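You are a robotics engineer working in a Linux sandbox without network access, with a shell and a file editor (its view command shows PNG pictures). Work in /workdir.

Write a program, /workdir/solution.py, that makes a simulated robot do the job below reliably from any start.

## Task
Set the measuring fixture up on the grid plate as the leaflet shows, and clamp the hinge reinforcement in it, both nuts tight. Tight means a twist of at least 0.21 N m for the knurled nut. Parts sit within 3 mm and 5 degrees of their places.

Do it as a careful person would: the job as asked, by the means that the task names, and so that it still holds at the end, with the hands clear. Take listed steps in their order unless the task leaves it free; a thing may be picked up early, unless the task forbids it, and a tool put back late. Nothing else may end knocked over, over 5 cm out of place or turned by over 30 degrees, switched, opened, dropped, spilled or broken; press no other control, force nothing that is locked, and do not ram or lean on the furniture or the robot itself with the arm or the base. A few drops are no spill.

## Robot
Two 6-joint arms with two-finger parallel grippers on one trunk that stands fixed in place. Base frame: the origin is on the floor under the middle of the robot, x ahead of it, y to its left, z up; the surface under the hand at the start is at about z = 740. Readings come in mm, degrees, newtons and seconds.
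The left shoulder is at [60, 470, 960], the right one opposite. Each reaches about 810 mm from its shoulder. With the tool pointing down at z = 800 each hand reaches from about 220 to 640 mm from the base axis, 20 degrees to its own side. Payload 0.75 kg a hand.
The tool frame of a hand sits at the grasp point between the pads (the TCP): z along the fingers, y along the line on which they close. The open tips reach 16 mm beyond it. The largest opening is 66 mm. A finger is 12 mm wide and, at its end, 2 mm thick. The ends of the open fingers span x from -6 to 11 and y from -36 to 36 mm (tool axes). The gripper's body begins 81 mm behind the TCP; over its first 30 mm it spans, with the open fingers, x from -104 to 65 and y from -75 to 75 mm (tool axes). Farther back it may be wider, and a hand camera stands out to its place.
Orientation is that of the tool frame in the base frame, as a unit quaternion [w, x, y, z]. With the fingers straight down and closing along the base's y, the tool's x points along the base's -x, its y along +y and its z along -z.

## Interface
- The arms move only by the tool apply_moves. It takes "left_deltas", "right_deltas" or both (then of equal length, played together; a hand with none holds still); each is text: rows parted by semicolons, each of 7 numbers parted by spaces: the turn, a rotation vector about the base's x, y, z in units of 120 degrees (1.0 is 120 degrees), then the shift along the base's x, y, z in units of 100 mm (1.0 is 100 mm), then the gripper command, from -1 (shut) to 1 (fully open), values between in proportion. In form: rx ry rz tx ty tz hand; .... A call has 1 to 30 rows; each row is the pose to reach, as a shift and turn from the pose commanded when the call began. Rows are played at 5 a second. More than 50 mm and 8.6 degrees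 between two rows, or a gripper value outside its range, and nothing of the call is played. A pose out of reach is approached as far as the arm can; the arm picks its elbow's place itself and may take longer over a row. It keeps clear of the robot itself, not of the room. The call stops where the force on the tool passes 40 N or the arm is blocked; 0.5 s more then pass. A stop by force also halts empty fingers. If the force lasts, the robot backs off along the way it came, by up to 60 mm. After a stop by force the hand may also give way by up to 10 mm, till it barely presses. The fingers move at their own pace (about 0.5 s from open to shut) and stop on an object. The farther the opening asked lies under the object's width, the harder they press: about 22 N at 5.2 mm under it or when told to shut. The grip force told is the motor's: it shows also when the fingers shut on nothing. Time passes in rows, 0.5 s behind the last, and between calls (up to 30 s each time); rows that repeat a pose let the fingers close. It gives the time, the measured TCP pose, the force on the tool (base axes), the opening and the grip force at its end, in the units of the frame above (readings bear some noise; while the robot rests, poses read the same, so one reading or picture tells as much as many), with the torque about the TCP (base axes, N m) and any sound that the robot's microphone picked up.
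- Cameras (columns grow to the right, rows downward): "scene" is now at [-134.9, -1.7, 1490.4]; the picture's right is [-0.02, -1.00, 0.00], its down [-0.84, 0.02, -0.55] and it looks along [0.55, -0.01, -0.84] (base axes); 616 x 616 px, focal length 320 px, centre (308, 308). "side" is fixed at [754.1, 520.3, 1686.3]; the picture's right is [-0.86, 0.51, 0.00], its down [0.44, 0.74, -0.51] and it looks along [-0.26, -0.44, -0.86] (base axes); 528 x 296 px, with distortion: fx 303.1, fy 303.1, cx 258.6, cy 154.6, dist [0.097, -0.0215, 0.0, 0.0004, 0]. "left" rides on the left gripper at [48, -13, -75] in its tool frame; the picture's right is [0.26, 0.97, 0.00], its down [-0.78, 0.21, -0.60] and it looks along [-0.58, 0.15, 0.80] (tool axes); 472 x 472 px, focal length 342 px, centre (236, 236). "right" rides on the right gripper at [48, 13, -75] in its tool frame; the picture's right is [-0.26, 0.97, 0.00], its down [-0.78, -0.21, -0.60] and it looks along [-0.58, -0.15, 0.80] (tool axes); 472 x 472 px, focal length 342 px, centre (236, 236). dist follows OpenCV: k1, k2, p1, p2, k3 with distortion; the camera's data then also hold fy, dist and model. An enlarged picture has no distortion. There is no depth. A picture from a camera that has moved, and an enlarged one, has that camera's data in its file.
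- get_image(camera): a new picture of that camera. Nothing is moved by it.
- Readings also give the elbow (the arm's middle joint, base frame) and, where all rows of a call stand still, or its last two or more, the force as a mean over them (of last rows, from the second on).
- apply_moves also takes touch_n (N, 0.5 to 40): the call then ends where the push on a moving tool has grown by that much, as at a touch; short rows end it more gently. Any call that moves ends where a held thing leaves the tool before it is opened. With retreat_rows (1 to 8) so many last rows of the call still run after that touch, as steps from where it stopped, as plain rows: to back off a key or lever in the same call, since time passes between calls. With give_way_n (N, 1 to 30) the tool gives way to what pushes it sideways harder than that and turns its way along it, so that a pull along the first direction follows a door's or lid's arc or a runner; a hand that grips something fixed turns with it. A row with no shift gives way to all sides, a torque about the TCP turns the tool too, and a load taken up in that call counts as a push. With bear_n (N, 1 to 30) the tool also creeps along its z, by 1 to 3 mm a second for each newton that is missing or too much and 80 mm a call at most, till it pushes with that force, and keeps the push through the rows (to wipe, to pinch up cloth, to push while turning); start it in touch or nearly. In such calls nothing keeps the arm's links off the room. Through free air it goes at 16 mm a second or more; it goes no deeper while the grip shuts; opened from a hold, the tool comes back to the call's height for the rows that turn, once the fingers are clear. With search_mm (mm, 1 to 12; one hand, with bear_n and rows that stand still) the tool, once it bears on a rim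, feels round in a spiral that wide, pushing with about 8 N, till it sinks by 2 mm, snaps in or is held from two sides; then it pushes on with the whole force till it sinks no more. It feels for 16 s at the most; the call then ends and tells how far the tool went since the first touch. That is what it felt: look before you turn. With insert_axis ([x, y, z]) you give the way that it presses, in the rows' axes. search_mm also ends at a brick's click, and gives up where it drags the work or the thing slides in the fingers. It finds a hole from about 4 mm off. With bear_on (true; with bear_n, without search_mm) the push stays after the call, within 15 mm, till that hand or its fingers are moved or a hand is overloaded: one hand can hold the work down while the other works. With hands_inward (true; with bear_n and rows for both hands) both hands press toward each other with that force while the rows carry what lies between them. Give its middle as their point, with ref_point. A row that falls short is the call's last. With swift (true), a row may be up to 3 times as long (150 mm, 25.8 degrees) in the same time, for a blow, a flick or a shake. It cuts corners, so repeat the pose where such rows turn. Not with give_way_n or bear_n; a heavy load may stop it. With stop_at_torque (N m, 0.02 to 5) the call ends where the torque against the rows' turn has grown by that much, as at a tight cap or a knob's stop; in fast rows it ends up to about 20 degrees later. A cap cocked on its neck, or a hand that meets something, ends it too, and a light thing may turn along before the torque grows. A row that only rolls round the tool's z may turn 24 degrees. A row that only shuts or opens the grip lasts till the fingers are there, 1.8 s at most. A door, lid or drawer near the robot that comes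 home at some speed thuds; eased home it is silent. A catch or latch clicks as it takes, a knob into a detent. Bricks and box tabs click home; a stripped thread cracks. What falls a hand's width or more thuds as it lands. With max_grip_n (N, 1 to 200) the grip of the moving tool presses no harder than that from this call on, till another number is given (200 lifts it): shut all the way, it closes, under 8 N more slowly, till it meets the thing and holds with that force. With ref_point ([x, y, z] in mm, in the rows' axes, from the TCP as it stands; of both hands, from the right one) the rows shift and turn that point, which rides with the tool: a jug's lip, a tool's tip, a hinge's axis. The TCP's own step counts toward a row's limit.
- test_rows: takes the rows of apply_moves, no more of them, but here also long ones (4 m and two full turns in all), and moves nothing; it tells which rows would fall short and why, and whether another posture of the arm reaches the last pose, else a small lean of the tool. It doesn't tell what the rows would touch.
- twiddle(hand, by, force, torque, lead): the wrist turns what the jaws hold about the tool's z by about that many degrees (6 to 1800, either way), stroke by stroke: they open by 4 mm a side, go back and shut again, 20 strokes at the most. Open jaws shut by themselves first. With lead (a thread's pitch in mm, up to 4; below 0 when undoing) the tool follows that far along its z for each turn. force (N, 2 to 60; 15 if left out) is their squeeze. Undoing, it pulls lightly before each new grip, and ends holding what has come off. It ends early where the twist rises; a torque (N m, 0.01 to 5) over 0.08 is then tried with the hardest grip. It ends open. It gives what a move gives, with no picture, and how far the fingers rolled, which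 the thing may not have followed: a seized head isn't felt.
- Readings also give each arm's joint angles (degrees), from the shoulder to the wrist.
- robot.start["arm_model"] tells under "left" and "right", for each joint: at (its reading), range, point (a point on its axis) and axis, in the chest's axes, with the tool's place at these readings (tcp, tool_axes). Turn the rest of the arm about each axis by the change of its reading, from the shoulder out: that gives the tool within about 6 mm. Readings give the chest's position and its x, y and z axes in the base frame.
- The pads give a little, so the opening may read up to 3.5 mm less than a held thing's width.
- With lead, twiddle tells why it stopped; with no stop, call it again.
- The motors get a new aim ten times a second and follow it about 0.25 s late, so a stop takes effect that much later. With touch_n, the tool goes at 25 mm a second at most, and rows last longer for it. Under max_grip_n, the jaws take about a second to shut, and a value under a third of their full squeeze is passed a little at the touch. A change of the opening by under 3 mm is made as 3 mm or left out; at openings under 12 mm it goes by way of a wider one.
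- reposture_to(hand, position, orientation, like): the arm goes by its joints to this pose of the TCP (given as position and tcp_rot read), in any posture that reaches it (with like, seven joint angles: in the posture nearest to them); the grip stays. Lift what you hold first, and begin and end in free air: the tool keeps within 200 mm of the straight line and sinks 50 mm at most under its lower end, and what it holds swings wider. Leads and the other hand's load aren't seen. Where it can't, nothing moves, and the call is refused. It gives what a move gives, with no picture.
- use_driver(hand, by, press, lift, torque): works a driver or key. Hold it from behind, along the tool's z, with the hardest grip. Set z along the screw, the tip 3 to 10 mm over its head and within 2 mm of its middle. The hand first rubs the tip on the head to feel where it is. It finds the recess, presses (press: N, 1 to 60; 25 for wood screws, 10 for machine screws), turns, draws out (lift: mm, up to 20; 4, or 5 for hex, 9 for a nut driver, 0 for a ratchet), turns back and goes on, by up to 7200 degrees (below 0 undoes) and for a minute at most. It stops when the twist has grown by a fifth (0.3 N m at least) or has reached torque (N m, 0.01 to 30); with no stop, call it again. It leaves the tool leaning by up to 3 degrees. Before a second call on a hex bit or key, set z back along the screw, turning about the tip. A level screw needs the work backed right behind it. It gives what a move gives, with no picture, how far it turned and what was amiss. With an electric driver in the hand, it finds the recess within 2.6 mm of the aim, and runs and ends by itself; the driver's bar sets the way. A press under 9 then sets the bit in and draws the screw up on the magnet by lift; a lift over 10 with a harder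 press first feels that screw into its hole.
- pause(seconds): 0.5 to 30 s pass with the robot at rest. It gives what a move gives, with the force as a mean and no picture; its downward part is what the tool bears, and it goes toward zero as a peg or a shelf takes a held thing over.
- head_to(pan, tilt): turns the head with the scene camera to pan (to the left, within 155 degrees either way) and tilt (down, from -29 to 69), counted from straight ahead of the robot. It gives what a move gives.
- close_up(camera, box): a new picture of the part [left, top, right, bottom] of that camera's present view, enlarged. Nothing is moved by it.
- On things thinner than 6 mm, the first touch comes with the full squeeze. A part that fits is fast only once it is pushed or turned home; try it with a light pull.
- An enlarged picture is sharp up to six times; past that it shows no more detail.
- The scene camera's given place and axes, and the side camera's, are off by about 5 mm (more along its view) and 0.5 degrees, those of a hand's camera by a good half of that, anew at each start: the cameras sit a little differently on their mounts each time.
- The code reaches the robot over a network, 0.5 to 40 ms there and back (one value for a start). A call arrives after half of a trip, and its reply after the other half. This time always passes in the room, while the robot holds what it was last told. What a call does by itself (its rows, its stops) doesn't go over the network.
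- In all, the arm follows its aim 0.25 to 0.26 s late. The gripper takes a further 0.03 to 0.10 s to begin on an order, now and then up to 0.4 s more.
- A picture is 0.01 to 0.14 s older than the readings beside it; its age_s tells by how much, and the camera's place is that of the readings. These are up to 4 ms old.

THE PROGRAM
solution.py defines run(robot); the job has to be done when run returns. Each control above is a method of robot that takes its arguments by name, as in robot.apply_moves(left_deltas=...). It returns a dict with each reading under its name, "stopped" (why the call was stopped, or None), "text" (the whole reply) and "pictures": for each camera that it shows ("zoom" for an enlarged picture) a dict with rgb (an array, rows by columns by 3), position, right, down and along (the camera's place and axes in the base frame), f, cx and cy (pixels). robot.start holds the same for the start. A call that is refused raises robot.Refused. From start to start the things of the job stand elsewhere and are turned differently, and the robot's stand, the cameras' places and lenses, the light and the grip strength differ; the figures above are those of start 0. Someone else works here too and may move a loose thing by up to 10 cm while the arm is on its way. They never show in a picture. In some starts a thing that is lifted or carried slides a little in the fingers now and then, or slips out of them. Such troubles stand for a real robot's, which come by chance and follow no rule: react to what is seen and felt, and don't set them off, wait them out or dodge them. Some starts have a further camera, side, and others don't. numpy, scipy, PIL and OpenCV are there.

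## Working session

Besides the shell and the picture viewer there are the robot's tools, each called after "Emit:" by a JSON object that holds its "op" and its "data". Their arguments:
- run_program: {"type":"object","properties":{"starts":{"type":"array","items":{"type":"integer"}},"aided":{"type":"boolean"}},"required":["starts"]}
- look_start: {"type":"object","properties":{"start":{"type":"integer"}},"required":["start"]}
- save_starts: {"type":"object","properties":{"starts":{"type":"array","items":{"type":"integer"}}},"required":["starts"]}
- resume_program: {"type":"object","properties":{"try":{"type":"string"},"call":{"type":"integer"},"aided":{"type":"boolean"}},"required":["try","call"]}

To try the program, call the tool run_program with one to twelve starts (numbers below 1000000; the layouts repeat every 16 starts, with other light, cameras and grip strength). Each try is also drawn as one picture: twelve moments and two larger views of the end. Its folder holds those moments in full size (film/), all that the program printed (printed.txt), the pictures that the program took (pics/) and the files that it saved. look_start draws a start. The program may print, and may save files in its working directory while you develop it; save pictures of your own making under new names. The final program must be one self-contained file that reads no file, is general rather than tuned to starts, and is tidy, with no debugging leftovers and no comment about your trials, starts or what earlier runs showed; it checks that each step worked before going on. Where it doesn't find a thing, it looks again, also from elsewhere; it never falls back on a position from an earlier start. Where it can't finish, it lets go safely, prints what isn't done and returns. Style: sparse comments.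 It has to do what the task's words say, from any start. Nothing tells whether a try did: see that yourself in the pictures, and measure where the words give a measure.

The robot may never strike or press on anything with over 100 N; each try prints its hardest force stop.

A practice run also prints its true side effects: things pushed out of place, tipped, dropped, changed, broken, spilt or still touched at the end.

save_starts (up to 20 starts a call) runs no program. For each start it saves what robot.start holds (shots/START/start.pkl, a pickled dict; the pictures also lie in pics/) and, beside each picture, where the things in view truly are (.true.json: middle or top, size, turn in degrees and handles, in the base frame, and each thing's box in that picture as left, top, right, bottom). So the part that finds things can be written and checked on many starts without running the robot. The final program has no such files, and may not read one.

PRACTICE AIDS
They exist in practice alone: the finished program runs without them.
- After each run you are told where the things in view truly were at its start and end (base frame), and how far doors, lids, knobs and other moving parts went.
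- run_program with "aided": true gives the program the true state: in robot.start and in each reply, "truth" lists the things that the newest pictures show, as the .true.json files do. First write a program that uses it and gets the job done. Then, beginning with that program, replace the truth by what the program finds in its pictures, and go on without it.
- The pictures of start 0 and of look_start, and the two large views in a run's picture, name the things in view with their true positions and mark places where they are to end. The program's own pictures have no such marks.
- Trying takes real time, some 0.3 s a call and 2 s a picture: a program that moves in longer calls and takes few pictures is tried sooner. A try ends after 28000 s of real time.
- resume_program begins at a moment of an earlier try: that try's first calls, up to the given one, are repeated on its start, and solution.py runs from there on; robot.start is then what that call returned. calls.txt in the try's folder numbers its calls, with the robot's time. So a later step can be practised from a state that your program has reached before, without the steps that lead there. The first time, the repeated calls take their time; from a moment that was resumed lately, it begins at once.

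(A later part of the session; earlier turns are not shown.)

```bash
cd /workdir && wc -l src/*.py && cat dev/build.py && cat src/j_job.py
```

```text
   239 src/a_core.py
   207 src/b_plate.py
   249 src/c_arm.py
   220 src/d_shapes.py
   110 src/e_fit.py
   267 src/f_find.py
   457 src/g_plan.py
   231 src/h_cell.py
   454 src/i_work.py
   227 src/j_job.py
  2661 total
"""build.py [exp files...]: concatenates src (+ dev extras) into solution.py"""
import sys,glob
s=''.join(open(f).read() for f in sorted(glob.glob('/workdir/src/*.py')))
for f in sys.argv[1:]: s+='\n\n'+open('/workdir/dev/'+f).read()
open('/workdir/solution.py','w').write(s); compile(s,'solution.py','exec'); print(len(s.splitlines()),'lines')


# ---------------------------------------------------------------- the job

@dataclass(eq=False)
class Step:
    """A part's place in the plate's frame, how deep it is set in, and from how high it is let go."""
    shape: Shape
    place: tuple
    depth: float
    drop: float


STEPS = [Step(GOLD, (25, 75, -14), 14, 3), Step(GOLD, (-25, 75, -14), 14, 3),
         Step(BLUE, (25, -75, -14), 14, 3), Step(BLUE, (-25, -75, -14), 14, 3),
         Step(PAD, (25, 75, 20), 10, 3), Step(PAD, (25, -75, 40), 10, 3),
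         Step(PIN, (-25, 75, 20), 10, 3), Step(PIN, (-25, -75, 40), 10, 3),
         Step(BLACK_SPACER, (75, 75, 0), 62, 2.5), Step(WHITE_SPACER, (75, -75, 0), 82, 2.5),
         Step(HINGE, (0, 0, 40), 13, 1.5),
         Step(FINGER, (75, 75, 42), 20, 1.5), Step(FINGER, (75, -75, 62), 20, 1.5),
         Step(NUT, (75, 75, 52), 10, 0), Step(NUT, (75, -75, 72), 10, 0),
         Step(SPHERE, (-75, 125, -14), 14, 3), Step(SPHERE, (-75, -125, -14), 14, 3)]
PATIENCE = 20


class Job:
    def __init__(self, robot):
        self.cell = Cell(robot)
        self.rig, self.worker, self.trouble, self.lost = self.cell.rig, None, None, []
        self.tightened, self.corrections, self.clamps_checked = {}, collections.Counter(), False
        self.reachable, self.strandings = set(), dict.fromkeys(PARTS, 0)

    def seat(self, step):
        return self.cell.plate * Pose(step.place)

    def part_at(self, step):
        """The part that has been set in a step's place, if any."""
        return next((thing for thing in self.cell.things if thing.placed and thing.shape is step.shape
                     and norm((thing.pose.p - self.seat(step).p)[:2]) < 5), None)

    def open_steps(self):
        return [step for step in STEPS if not self.part_at(step) or (step.shape is NUT and step not in self.tightened)]

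    def goal(self, step):
        seat = self.seat(step)
        bearing = (HINGE, FINGER) if step.shape in (FINGER, NUT) else ()
        seats = tuple(thing for thing in self.cell.things
                      if thing.placed and (thing.distance(seat.p) < 3 or thing.shape in bearing))
        return Stop(seat.raised(step.drop), step.depth - step.drop, 0, step.drop, seats)

    def to_come(self, before=None):
        """The parts of the fixture that are yet to be set, up to a step."""
        return [Thing(step.shape, self.seat(step), placed=True)
                for step in itertools.takewhile(lambda step: step is not before, self.open_steps())
                if not self.part_at(step)]

    def stranded(self):
        """A loose part that would be hard to take once the fixture has grown."""
        fixed, loose = split_loose(self.cell.things)
        for part in (part for part in loose if part not in self.reachable):
            self.reachable.add(part)
            last = [step for step in STEPS if step.shape is part.shape][-1]
            now, later = (Planner(self.rig, part, things).best_at(starts_of(part, things), 14)[0]
                          for things in (fixed, fixed + self.to_come(last)))
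            if later > min(now + 3, 14) and last is not self.open_steps()[0]:
                self.reachable.remove(part)
                return part
        return None

    def aside(self, part, room=()):
        """The way to a free place on the table, out of the room that another part needs."""
        others = self.cell.others(part) + self.to_come() + list(room)
        return plan(self.rig, part, self.cell.things, table_stops(part.shape, others, 8))

    def first_move(self, ways):
        """What to do first on the best of these ways: a part and its leg."""
        way, room = min(ways, key=lambda way: way.cost), []
        for _ in range(3):
            if not way.legs:
                break
            if not way.blockers:
                trace("=====", way.part.shape.name, way.cost, [(leg.hand, round(180 - leg.place.lean)) for leg in way.legs], way.legs[0].start.skew)  # dev
                return way.part, way.legs[0]
            room += way.room
            ways = [self.aside(blocker, room) for blocker in way.blockers]
            way = min(ways, key=lambda way: way.cost)
        for stuck in ways:
            way = plan_shove(self.rig, stuck.part, self.cell.things)
            if way.legs:
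                trace("===== shove", stuck.part.shape.name, way.cost, way.part.shape.name, way.legs[0].stop.shove)  # dev
                return way.part, way.legs[0]
        for stuck in ways:
            self.cell.verify(stuck.part)
        raise Stuck("no way was found to take the %s" % way.part.shape.name)

    def choose(self, step, goal):
        part = self.stranded()
        if part:
            self.strandings[part.shape] += 1
            try:
                if self.strandings[part.shape] < 10:
                    return self.first_move([self.aside(part)])
            except Trouble:
                self.reachable.add(part)
        ways, loose = [], [thing for thing in self.cell.things if thing.shape is step.shape and thing.loose]
        for part in sorted(loose, key=lambda thing: -thing.pose.p[1] * np.sign(step.place[1])):
            ways.append(plan(self.rig, part, self.cell.things, [goal]))
            if ways[-1].cost < 7.5:
                break
        if not ways:
            self.lost = []
            raise Stuck("no %s was found" % step.shape.name)
        return self.first_move(ways)

    def accept(self, step, part):
        part.placed, part.vouched = True, False
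        if step.shape is not NUT:
            part.pose, part.depth = self.seat(step), step.depth

    def set_part(self, step):
        """Does the next move toward having the step's part in its place."""
        for part in self.cell.things:
            if part.loose and part.shape is step.shape and agree(step.shape, part.pose, self.seat(step)):
                return self.accept(step, part)
        goal = self.goal(step)
        part, leg = self.choose(step, goal)
        self.reachable.discard(part)
        self.worker = (NutRunner if leg.stop is goal and step.shape is NUT else Worker)(self.cell, leg.hand, part)
        if self.worker.move(leg) and leg.stop is goal:
            self.accept(step, part)

    def finger_is_true(self, step):
        """Looks at the finger under a step's nut; one that has turned is to be set anew, and its nut tightened again."""
        finger = self.part_at(STEPS[STEPS.index(step) - 2])
        seen = self.cell.inspect(finger, [finger.pose * Pose(R=rz(yaw)) for yaw in range(-40, 41, 10) if yaw])
        if seen is None or apart(FINGER, seen.pose, finger.pose)[1] < 3.3 + 0.5 * self.corrections[step]:
            return True
        self.corrections[step] += 1
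        finger.pose, finger.placed = Pose(finger.pose.p, rz(seen.pose.yaw)), False
        self.tightened.pop(step, None)
        return False

    def clamp(self, step):
        if self.finger_is_true(step):
            self.worker = NutRunner(self.cell, "left", self.part_at(step))
            self.tightened[step] = self.worker.run_down(self.seat(step))

    def look_at_seat(self, step):
        """A part that has left the hand may have come down in its place."""
        seat = self.seat(step)
        guesses = [seat.raised(rise) for rise in np.arange(0, min(step.depth, 20) + 1, 5)]
        guesses += [seat * Pose(R=rz(yaw)) for yaw in range(-180, 180, 15) if step.shape is FINGER]
        guesses += [guess * Pose(R=rz(yaw) @ rx(tip)) for guess in guesses for yaw in range(-6, 7, 2) for tip in (-5, 0, 5)
                    if step.shape is HINGE]
        seen = self.cell.inspect(Thing(step.shape, seat), guesses)
        if seen and seen.score > 0.45 and norm((seen.pose.p - seat.p)[:2]) < (15 if step.shape is HINGE else 3):
            seen.pose, seen.depth = upright_like(seen.pose, step.shape, seat), step.depth
            seen.placed, seen.vouched = step.shape is NUT, True
            self.cell.things.append(seen)

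    def take_stock(self):
        """Backs out of the last trouble, and brings the picture of the table up to date."""
        cell, worker, trouble, steps = self.cell, self.worker, self.trouble, self.open_steps()
        self.worker = self.trouble = None
        if isinstance(trouble, Surprise):
            return
        if worker and trouble:
            worker.arm.setbacks.append(worker.arm.tool)
            worker.back_out()
            if isinstance(trouble, Absent):
                (cell.verify if worker.part.placed else cell.disown)(worker.part)
            if worker.shape in cell.missing() and worker.shape is steps[0].shape and not self.part_at(steps[0]):
                self.look_at_seat(steps[0])
        cell.refresh()
        if cell.missing() and cell.missing() != self.lost:
            cell.search()
        self.lost = cell.missing()

    def work(self):
        tries = collections.Counter()
        while tries[len(self.open_steps())] < PATIENCE:
            tries[len(self.open_steps())] += 1
            try:
                self.take_stock()
                checkpoint(self)  # dev
                steps = self.open_steps()
                if steps and steps[0].shape is SPHERE and not self.clamps_checked:
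                    self.clamps_checked = all([self.finger_is_true(step) for step in STEPS if step.shape is NUT])
                elif steps:
                    (self.clamp if self.part_at(steps[0]) else self.set_part)(steps[0])
                else:
                    return
            except Trouble as trouble:
                trace("TROUBLE", str(trouble))  # dev
                self.trouble = trouble
                tries[len(self.open_steps())] += 3 * isinstance(trouble, Stuck)

    def leave(self):
        """Lets go of everything, and takes the hands clear."""
        with contextlib.suppress(Trouble):
            if self.worker:
                self.worker.back_out()
            self.cell.park()

    def report(self):
        steps = self.open_steps()
        for step in steps:
            side = "left " if step.place[1] > 0 else "right " if step.place[1] < 0 else ""
            print("Not done: the %s%s is not %s." % (side, step.shape.name, "tight" if self.part_at(step) else "in its place"))
        if steps and self.trouble:
            print("The last trouble: %s." % self.trouble)
        if not all(self.tightened.values()):
            print("A nut is down and was turned with the whole grip, but its twist was not felt.")
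        if not steps:
            print("The fixture is set up and the hinge reinforcement is clamped.")


def run(robot):
    robot = Recorder(robot)  # dev
    job = Job(robot)
    try:
        job.cell.prepare()
        job.work()
    except Trouble as trouble:
        job.trouble = trouble
    job.leave()
    job.report()
```

```bash
cd /workdir && cat src/i_work.py
```

```text
# ---------------------------------------------------------------- taking and placing

PINCH = np.array([2.5, 0, 8])
PROBES = np.vstack([[0, 0, 0], circle(1.2, count=6)[[3, 0, 2, 4, 1, 5]], circle(2.3, count=8)[[4, 0, 2, 6, 3, 5, 1, 7]]])


class Worker:
    """One hand's work with one part."""

    def __init__(self, cell, hand, part):
        self.cell, self.rig, self.arm, self.hand = cell, cell.rig, cell.arms[hand], hand
        self.part, self.shape = part, part.shape
        self.load, self.width, self.free_level = None, 0.0, 0.0

    def surroundings(self):
        near = [thing for thing in self.cell.others(self.part) if thing.distance(self.arm.tool.p) < 210]
        return near + jaws(self.arm.tool, self.arm.gap)

    def look_at_part(self, reach, anew=False):
        """The part's pose as seen within reach of where it was; anew, in whatever way it may rest."""
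        part, shape, known = self.part, self.shape, self.surroundings()
        view = self.cell.close_up(self.hand, part.pose(shape.corners), reach + 2)
        seen = find_near(part, view, known, reach)
        if anew and not part.depth and (seen.score < 0.6 or part.pose.lean > 45):
            other = explain(shape, view.project(part.pose(key_point(shape))), view, known + [Thing(PLATE, self.cell.plate)])
            other = judge(shape, other.pose, view, known, CLOSELY)
            seen = other if other.score > seen.score + 0.04 else seen
        trace("look", seen.middle - part.middle, wrap(seen.pose.yaw - part.pose.yaw), seen.score, view=view, things=[seen])  # dev
        if seen.score < SEEN:
            raise Absent("the %s is not where it was" % shape.name)
        pose = upright_like(seen.pose, shape, part.pose)
        shift, spin = seen.middle - part.middle, turn_of(pose.R @ part.pose.R.T)
        part.depth = max(seen.depth, part.depth * (norm(shift[:2]) < 6))
        if abs(shift[2]) < 3 and norm(spin[:2]) < 4:
            part.pose = part.pose.turned(rz(spin[2]), part.middle).shifted(shift * [1, 1, 0])
        else:
            part.pose = pose
        return pose

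    def way_in(self, stop, tool):
        """The shift from the tool's place at a stop to where the open hand comes from."""
        hover = Planner(self.rig, self.part, self.cell.things).approach(stop, self.hand, tool, self.width)[1]
        return (hover or tool.raised(0.8 * HOVER)).p - tool.p

    def grasp(self, leg):
        arm, planned, self.width = self.arm, self.part.pose, leg.hold.width
        relative, back = planned.inv() * leg.pick, self.way_in(leg.start, leg.pick)
        self.cell.park(but=self.hand)
        self.cell.go(arm, arm.joints(leg.pick.shifted(back)))
        seen = self.look_at_part(20, anew=True)
        distance, angle = apart(self.shape, seen, planned)
        if distance > 8 or angle > 10 or arm.joints(seen * relative, 0.3 * SPARE) is None:
            raise Surprise("the %s lies otherwise than thought" % self.shape.name)
        arm.opening, way, self.free_level = leg.start.opening(self.width), -unit(back), leg.pick.p[2] + 30
        arm.glide((seen * relative).shifted(0.75 * back))
        arm.glide((seen * relative).shifted(-24 * way), 8)
        seen = self.look_at_part(5)
        arm.settle((seen * relative).shifted(-3 * way), PINCH, way, 1.0)
        if arm.advance(PINCH, (seen * relative)(PINCH), way)[0] > 2.5:
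            raise Trouble("the hand does not get down to the %s" % self.shape.name)
        self.close(seen * planned.inv() * leg.start.pose)

    def close(self, pose):
        """Shuts the jaws on the part, which comes to about this pose, centred between them."""
        arm, held = self.arm, self.arm.tool.inv() * pose
        arm.grip(*np.arange(arm.opening - 6, self.width, -4), 0)
        trace("grasp", held(self.shape.middle), arm.gap, arm.squeeze)  # dev
        if abs(arm.gap + 1.2 - self.width) > 3.5:
            raise Trouble("the %s was missed" % self.shape.name)
        centre = self.shape.middle * [0, 0, 1] if self.shape is not HINGE else [0, 6, 10]
        self.load = Thing(self.shape, held.shifted([0, -held(centre)[1], 0]), 0.0)
        self.free_level, arm.burden = arm.tool.p[2] + self.part.depth + 25, MASSES.get(self.shape, 0.0)

    def lift(self):
        """Takes the load up; returns whether it is still held well."""
        grasped = self.load.pose
        if self.part.depth or not self.arm.burden:
            self.arm.glide(self.arm.tool.raised(self.part.depth + 8), 4)
        self.arm.hoist(self.free_level + 5 - self.arm.tool.p[2])
        self.look_in_hand()
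        spans = [bearing_span(self.load.pose(face)) for _, width, face, _, _ in handles(self.shape) if width == self.width]
        trace("span", spans)  # dev
        return max(spans, default=9) > 3 or apart(self.shape, self.load.pose, grasped)[0] < 2.5

    def slid(self, pose, view, hiding):
        """The likeliest poses of the load if it has slid or tipped between the pads."""
        tool, shape, found = self.arm.tool, self.shape, []
        sight, part = unit(pose(shape.middle) - view.pose.p), chip(view, pose(shape.middle), shape.size + 16, 2.2)
        for depth, tip in itertools.product(np.arange(-12, 13, 3), np.arange(-24, 25, 6)):
            start = pose.turned(turn(tool.R[:, 1] * tip), tool(PINCH)).shifted(depth * sight)
            score, moved = slide(shape, start, part, 11, hiding, level=False)
            aside = (moved.p - start.p) @ tool.R[:, 1] + depth * sight @ tool.R[:, 1]
            found.append((score - 0.002 * aside ** 2, moved.shifted(-0.5 * aside * tool.R[:, 1])))
        return [pose for _, pose in sorted(found, key=lambda item: -item[0])[:4]]

    def look_in_hand(self):
        """Finds how the load sits in the jaws."""
        tool, shape, hiding = self.arm.tool, self.shape, self.surroundings()
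        if self.arm.gap < self.width - 6:
            raise Trouble("the %s has left the hand" % shape.name)
        known = tool * self.load.pose
        view = self.cell.close_up(self.hand, known(shape.corners), 13)
        usual = 0.9 * outline(shape, known, view, hiding)[3].sum() + 1

        def fit(pose, prior):
            pose, score, _ = refine(shape, pose, [chip(view, pose(shape.middle), shape.size + 4, 9)], (1.5, 1, 1.5, 1, 5, 1),
                                    hiding, prior, tool.R, prior.local(tool(PINCH)))
            return pose, score * min(1, outline(shape, pose, view, hiding)[3].sum() / usual) ** 0.6

        near = slide(shape, known, chip(view, known(shape.middle), shape.size + 8, 3), 4, hiding, level=False)[1]
        pose, score = fit(near, known)
        for _ in range(3):
            other, better = max((fit(start, start) for start in self.slid(pose, view, hiding)), key=lambda item: item[1])
            if better < score + 0.06:
                break
            trace("wide", score, better, apart(shape, other, pose))  # dev
            pose, score = other, better
        held, pivot = upright_like(tool.inv() * pose, shape, self.load.pose), self.load.pose.local(PINCH)
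        trace("in hand", score, held(pivot) - self.load.pose(pivot), turn_of(held.R @ self.load.pose.R.T),  # dev
              view=view, things=[Thing(shape, pose)])  # dev
        if score < SEEN:
            raise Trouble("the %s is not seen in the hand" % shape.name)
        self.load.pose = held

    def holding_at(self, pose):
        """The tool's pose that brings the load to a pose."""
        return pose * self.load.pose.inv()

    def offset(self, goal):
        return goal.inv() * self.arm.tool * self.load.pose

    def carry(self, goal, depth):
        self.free_level = 0.0
        self.cell.go(self.arm, self.arm.joints(self.holding_at(goal.raised(depth + 16))), self.load, [self.part])
        self.free_level = self.arm.tool.p[2]
        self.look_in_hand()

    def probes(self, goal):
        """The goal, then places around it."""
        return [goal.shifted(probe) for probe in PROBES @ rz(azimuth_from(self.hand, goal.p)).T]

    def enter(self, goal, depth):
        """Feels the load into its hole, or over its stud or pins."""
        arm = self.arm
        for probe in self.probes(goal):
            arm.settle(self.holding_at(probe.raised(depth + 3)), self.load.pose.p, -UP)
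            left, lead = arm.advance(self.load.pose.p, goal.p + UP * (depth - 4.5), -UP, 3.5)
            trace("enter", probe.p - goal.p, self.offset(goal).p - UP * depth, self.offset(goal).lean, lead)  # dev
            if left < 1.3:
                self.look_in_hand()
                if self.offset(goal).p[2] < depth - 2 and self.offset(goal).lean < 6:
                    return
            arm.glide(self.holding_at(goal.raised(depth + 14)), 6)
            self.look_in_hand()
        raise Trouble("the %s does not go in" % self.shape.name)

    def sink(self, goal):
        """Takes the entered load down to the goal."""
        arm = self.arm
        arm.shift(-UP * max(self.offset(goal).p[2] - 4, 0))
        left, lead = arm.advance(self.load.pose.p, goal.p, -UP, 7)
        trace("home", self.offset(goal).p, self.offset(goal).lean, lead, arm.force)  # dev
        if left > 3:
            raise Trouble("the %s sticks" % self.shape.name)

    def set_down(self, goal):
        """Takes the load straight down until it bears."""
        self.arm.glide(self.holding_at(goal.raised(4)), 6)
        _, lead = self.arm.advance(self.load.pose.p, goal.p - 2.5 * UP, -UP, 1.5)
        trace("down", self.offset(goal).p, self.offset(goal).lean, lead)  # dev
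        self.arm.shift(UP * lead)

    def release(self, stop):
        """Opens by degrees, so that the part does not jump, and withdraws."""
        self.part.pose, self.part.depth, self.part.vouched = stop.seat, stop.depth + stop.drop, False
        self.load, self.arm.burden = None, 0.0
        self.arm.grip(*np.maximum(self.width + np.array([-3.5, -3.5, 0, 0, 4, JAW_PLAY]), 12))
        self.arm.glide(self.arm.tool.shifted(self.way_in(stop, self.arm.tool)), 10)
        self.free_level = 0.0

    def check(self):
        """Whether the part rests as it was meant to."""
        meant = self.part.pose
        if agree(self.shape, self.look_at_part(5, anew=True), meant):
            self.part.pose = meant
        return self.part.pose is meant

    def place(self, leg):
        stop = leg.stop
        goal = upright_like(stop.pose, self.shape, leg.place * self.load.pose)
        self.carry(goal, stop.depth)
        if stop.depth:
            self.enter(goal, stop.depth)
            self.sink(goal.raised(0 if stop.drop else 1.5))
        else:
            self.set_down(goal)
        self.release(stop)
        return self.check()

    def straighten(self, stop):
        """Turns the load about its stud into its place."""
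        aim = stop.seat
        for _ in range(4):
            self.arm.glide(self.holding_at(aim), 2)
            aim = aim * Pose(R=rz(-self.offset(stop.seat).yaw))
            trace("straighten", self.offset(stop.seat).yaw, self.arm.force)  # dev
            if abs(self.offset(stop.seat).yaw) < 1:
                break
        self.release(stop)
        return self.check()

    def shove(self, leg):
        """Pushes another part along the table with the load."""
        arm, stop = self.arm, leg.stop
        start = upright_like(stop.pose, self.shape, leg.place * self.load.pose)
        self.carry(start, 5)
        arm.settle(self.holding_at(start), self.load.pose.p, -UP, 1.0)
        arm.glide(self.holding_at(start.shifted(stop.shove)), 3)
        stop.shoved.pose = stop.shoved.pose.shifted(stop.shove - 7 * unit(stop.shove))
        arm.glide(arm.tool.shifted(-5 * unit(stop.shove)), 3)
        arm.glide(arm.tool.raised(25))
        self.put_down()

    def nudge(self, leg):
        """Pushes the part along the table with the shut fingertips."""
        arm, planned, shove = self.arm, self.part.pose, leg.stop.shove
        self.cell.park(but=self.hand)
        self.cell.go(arm, arm.joints(leg.pick.raised(45)))
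        seen = self.look_at_part(20, anew=True)
        if max(apart(self.shape, seen, planned)) > 5:
            raise Surprise("the %s lies otherwise than thought" % self.shape.name)
        start = leg.pick.shifted((seen(self.shape.middle) - planned(self.shape.middle)) * [1, 1, 0])
        arm.grip(0)
        self.free_level = leg.pick.p[2] + 45
        arm.glide(start.raised(20))
        arm.settle(start.raised(8), TIP, -UP, 1.0)
        arm.advance(TIP, start(TIP), -UP)
        self.cell.forget(self.part)
        arm.glide(start.shifted(shove), 3)
        trace("nudged", arm.tool.p - start.p - shove)  # dev
        self.rise()
        arm.grip(OPEN / 2)

    def put_down(self):
        """Sets the load down at a free place."""
        self.look_in_hand()
        others, hold = self.cell.others(self.part), Hold(self.load.pose.inv(), self.width, 0)
        stops = table_stops(self.shape, others, 8) + hole_stops(self.shape, others, self.cell.plate)
        leg = Planner(self.rig, self.part, self.cell.things, [hold]).best_at(stops, hand=self.hand)[1]
        if leg is None:
            raise Trouble("there is no place for the %s" % self.shape.name)
        Worker.place(self, leg)

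    def move(self, leg):
        """Does a leg of the part's way; returns whether the part rests at its end."""
        if leg.hold is None:
            return self.nudge(leg)
        self.grasp(leg)
        if self.shape is FINGER and norm(self.part.pose.p - leg.stop.seat.p) < 3:
            return self.straighten(leg.stop)
        if not self.lift():
            Worker.place(self, Leg(leg.hand, leg.hold, None, leg.pick, None, leg.start))
            raise Surprise("the %s slid in the hand" % self.shape.name)
        return self.shove(leg) if leg.stop.shoved else self.place(leg)

    def rise(self):
        if self.arm.tool.p[2] < self.free_level - 2:
            self.arm.glide(self.arm.tool.raised(self.free_level - self.arm.tool.p[2]), 5)

    def back_out(self):
        """After trouble, leaves the hand empty and free."""
        arm = self.arm
        for _ in range(4):
            if not self.load or arm.gap < self.width - 6:
                break
            try:
                self.rise()
                self.put_down()
            except Trouble as trouble:
                trace("TROUBLE again", str(trouble))  # dev
                arm.setbacks.append(arm.tool)
        if self.load and arm.gap > self.width - 6:
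            self.lower()
        if self.load:
            self.cell.forget(self.part)
            self.load, arm.burden = None, 0.0
        arm.grip(max(arm.opening, arm.gap + JAW_PLAY, self.width + JAW_PLAY))
        with contextlib.suppress(Trouble):
            self.rise()

    def lower(self):
        """Takes the load straight down onto whatever is below."""
        with contextlib.suppress(Trouble):
            self.arm.glide(self.arm.tool.raised(-6), 2)
            for _ in range(6):
                if self.arm.advance(PINCH, UP * TABLE, -UP, 7)[1] > 7:
                    break


# ---------------------------------------------------------------- running a nut down its stud

PITCH, KNURL, STRIDE, TIGHT = 1.25, 28.0, 4.0, 0.21


def wrench_hold(tilt):
    """The tool's pose in the nut's frame for turning it, the fingertips clear of what it clamps."""
    R = tool_axes(0, tilt)
    tool = Pose(-R @ [2.5, 0, 10], R)
    return tool.raised(5.5 - tool(EXTREMES[:4])[:, 2].min())


class NutRunner(Worker):
    """Turns a nut by strokes of the leaning hand about the stud."""

    def swing(self, seat, hand, hold, heights):
        """The longest run of the nut's turns, falling, through which a hand can follow it in this hold."""
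        arm = self.cell.arms[hand]
        obstacles = Obstacles([thing for thing in self.cell.others(self.part) if thing.distance(seat.p) < 330])
        centre = azimuth_from(hand, seat.p) - heading(hold.R[:, 2] if abs(hold.R[2, 2]) < 0.99 else -hold.R[:, 0])

        def free(angle):
            tools = [Pose(seat.p + UP * height, rz(angle)) * hold for height in heights]
            q = arm.joints(tools[0], SPARE)
            if q is None or q[2] < 49 or q[4] < 14 or abs(q[[3, 5]]).max() > 150:
                return False
            bodies = [hand_bodies(hand, tool, KNURL + JAW_PLAY) for tool in tools]
            return all(obstacles.clearance(body[2:], 6) > 5 and obstacles.clearance(body[:2], 4) > 3 for body in bodies)

        angles = centre + np.arange(60, -61, -STRIDE)
        return max((list(run) for ok, run in itertools.groupby(angles, free) if ok), key=len, default=[])

    def arc(self, seat, hold, angles, height):
        poses = [Pose(seat.p + UP * (height + PITCH * (angle - angles[0]) / 360), rz(angle)) * hold for angle in angles]
        path = [q for q in map(self.arm.joints, poses) if q is not None]
        if len(path) < 3:
            raise Trouble("the %s hand cannot turn the nut" % self.hand)
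        return path

    def place(self, leg):
        """Starts the nut on its thread."""
        seat, height = leg.stop.pose, leg.stop.depth
        now = (leg.place * self.load.pose).yaw
        angles = self.swing(seat, self.hand, self.load.pose.inv(), [height - 2])
        angles = angles if len(angles) > 3 else now + np.arange(10, -11, -STRIDE)
        trace("swing", len(angles))  # dev
        goal = Pose(seat.p, rz(angles[0]))
        self.carry(goal, height)
        return self.start(goal, height, angles)

    def start(self, goal, height, angles):
        """Presses the nut on and turns it, until a light pull leaves it there."""
        arm = self.arm
        for probe in self.probes(goal):
            arm.settle(self.holding_at(probe.raised(height + 3)), self.load.pose.p, -UP)
            arm.advance(self.load.pose.p, goal.p + UP * (height - 4), -UP)
            arm.follow(self.arc(probe, self.load.pose.inv(), angles, height - 3))
            arm.glide(arm.tool.raised(4), 2)
            self.look_in_hand()
            trace("pulled", self.offset(goal).p - UP * height, arm.force)  # dev
            if self.offset(goal).p[2] < height - 0.5:
                arm.glide(arm.tool.raised(-1), 2)
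                self.release(Stop(goal.raised(self.offset(goal).p[2])))
                self.part.depth = 4
                return True
            arm.glide(arm.tool.raised(12), 4)
        raise Trouble("the nut does not take its thread")

    def best_swing(self, seat):
        """The hand, hold and turns for the longest strokes."""
        def merit(way):
            hand, hold, angles = way
            tool = Pose(seat.p, rz(np.mean(angles or [0]))) * hold
            return min(len(angles), 22) + hold.lean / 30 - self.cell.arms[hand].misgivings(tool.p, tool.R)

        return max(((hand, hold, self.swing(seat, hand, hold, [0, 8]))
                    for hand in SIDE for hold in map(wrench_hold, (25, 30, 35, *range(38, 60, 2)))), key=merit)

    def height(self, seat):
        """How high the nut stands over its seat, by a look."""
        view = self.cell.close_up(self.hand, self.part.pose(NUT.corners), 10)
        hiding = self.surroundings()
        seen = max((judge(NUT, seat.raised(rise), view, hiding, (0.6, 0.6, 3, 0.1, 0.1, 0.1)) for rise in range(11)),
                   key=lambda thing: thing.score)
        trace("nut", seen.pose.p - seat.p, seen.score, view=view, things=[seen])  # dev
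        if seen.score < SEEN:
            raise Absent("the nut is not seen on its stud")
        self.part.pose = seat.raised(max(seen.pose.p[2] - seat.p[2], 0))
        return self.part.pose.p[2] - seat.p[2]

    def stroke(self, seat, hold, angles, height, **options):
        """Grips, turns, lets go and swings back; returns how far the hand turned and whether the twist stopped it."""
        arm, path = self.arm, self.arc(seat, hold, angles, height)
        arm.grip(0)
        if abs(arm.gap + 1.2 - KNURL) > 3.5:
            raise Trouble("the nut was missed")
        before = arm.tool
        stopped = arm.follow(path[1:], **options)
        turned = -turn_of(arm.tool.R @ before.R.T)[2]
        trace("stroke", (arm.tool * hold.inv()).p - seat.p - UP * height, turned, arm.moment[2], arm.force, arm.gap, arm.squeeze)  # dev
        arm.grip(KNURL + JAW_PLAY)
        if arm.follow([q for q, angle in zip(path, angles) if angles[0] - angle < max(turned - 2, 1)][::-1]):
            raise Trouble("the %s hand was stopped" % self.hand)
        return turned, "torque" in (stopped or "")

    def spin(self, seat, hold, angles, height, drop):
        """Strokes for the nut to sink by drop, or until it keeps resisting."""
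        sunk, stalls = 0.0, 0
        while sunk < drop and stalls < 3:
            turned, stalled = self.stroke(seat, hold, angles, max(height - sunk, 0), stop_at_torque=0.3)
            sunk, stalls = sunk + PITCH * max(turned, 10) / 360, (stalls + 1) * stalled

    def tighten(self, seat, hold, angles):
        """Turns with the whole grip until the nut meets the wanted twist twice running."""
        for _ in range(5):
            for _ in range(3):
                self.stroke(seat, hold, angles, 0)
            if all(self.stroke(seat, hold, angles, 0, stop_at_torque=TIGHT)[1] for _ in range(2)):
                return True
        return False

    def take_position(self, seat):
        """Brings the open jaws around the nut; returns the hold and the turns of a stroke."""
        self.hand, hold, angles = self.best_swing(seat)
        trace("strokes", self.hand, 180 - hold.lean, len(angles))  # dev
        if len(angles) < 4:
            raise Trouble("no hand has room to turn the nut")
        arm = self.arm = self.cell.arms[self.hand]
        first = Pose(self.part.pose.p, rz(angles[0])) * hold
        self.cell.park(but=self.hand)
        self.cell.go(arm, arm.joints(first.raised(30)))
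        arm.opening, self.free_level = KNURL + JAW_PLAY, first.p[2] + 30
        arm.glide(first.raised(20), 8)
        arm.glide(first, 4)
        stretched = min(q[2] for q in self.arc(seat, hold, angles, 0)) < 53
        return hold, np.linspace(angles[0], angles[-1], len(angles) if stretched else len(angles) // 2 + 1)

    def run_down(self, seat):
        """Turns the nut down to its seat and tight; returns whether the twist was felt."""
        hold, angles = self.take_position(seat)
        heights = [self.height(seat)]
        while heights[-1] > 1.5:
            self.spin(seat, hold, angles, heights[-1], min(2.5, heights[-1] - 0.5))
            heights.append(self.height(seat))
            if len(heights) > 3 and heights[-4] - heights[-1] < 1:
                self.part.placed = heights[-1] < 8.5
                raise Trouble("the nut does not go down")
        self.spin(seat, hold, angles, heights[-1], heights[-1] + 0.5)
        felt = self.tighten(seat, hold, angles[angles > angles[0] - 50])
        if self.height(seat) > 1.5:
            raise Trouble("the nut is not down")
        self.rise()
        return felt
```

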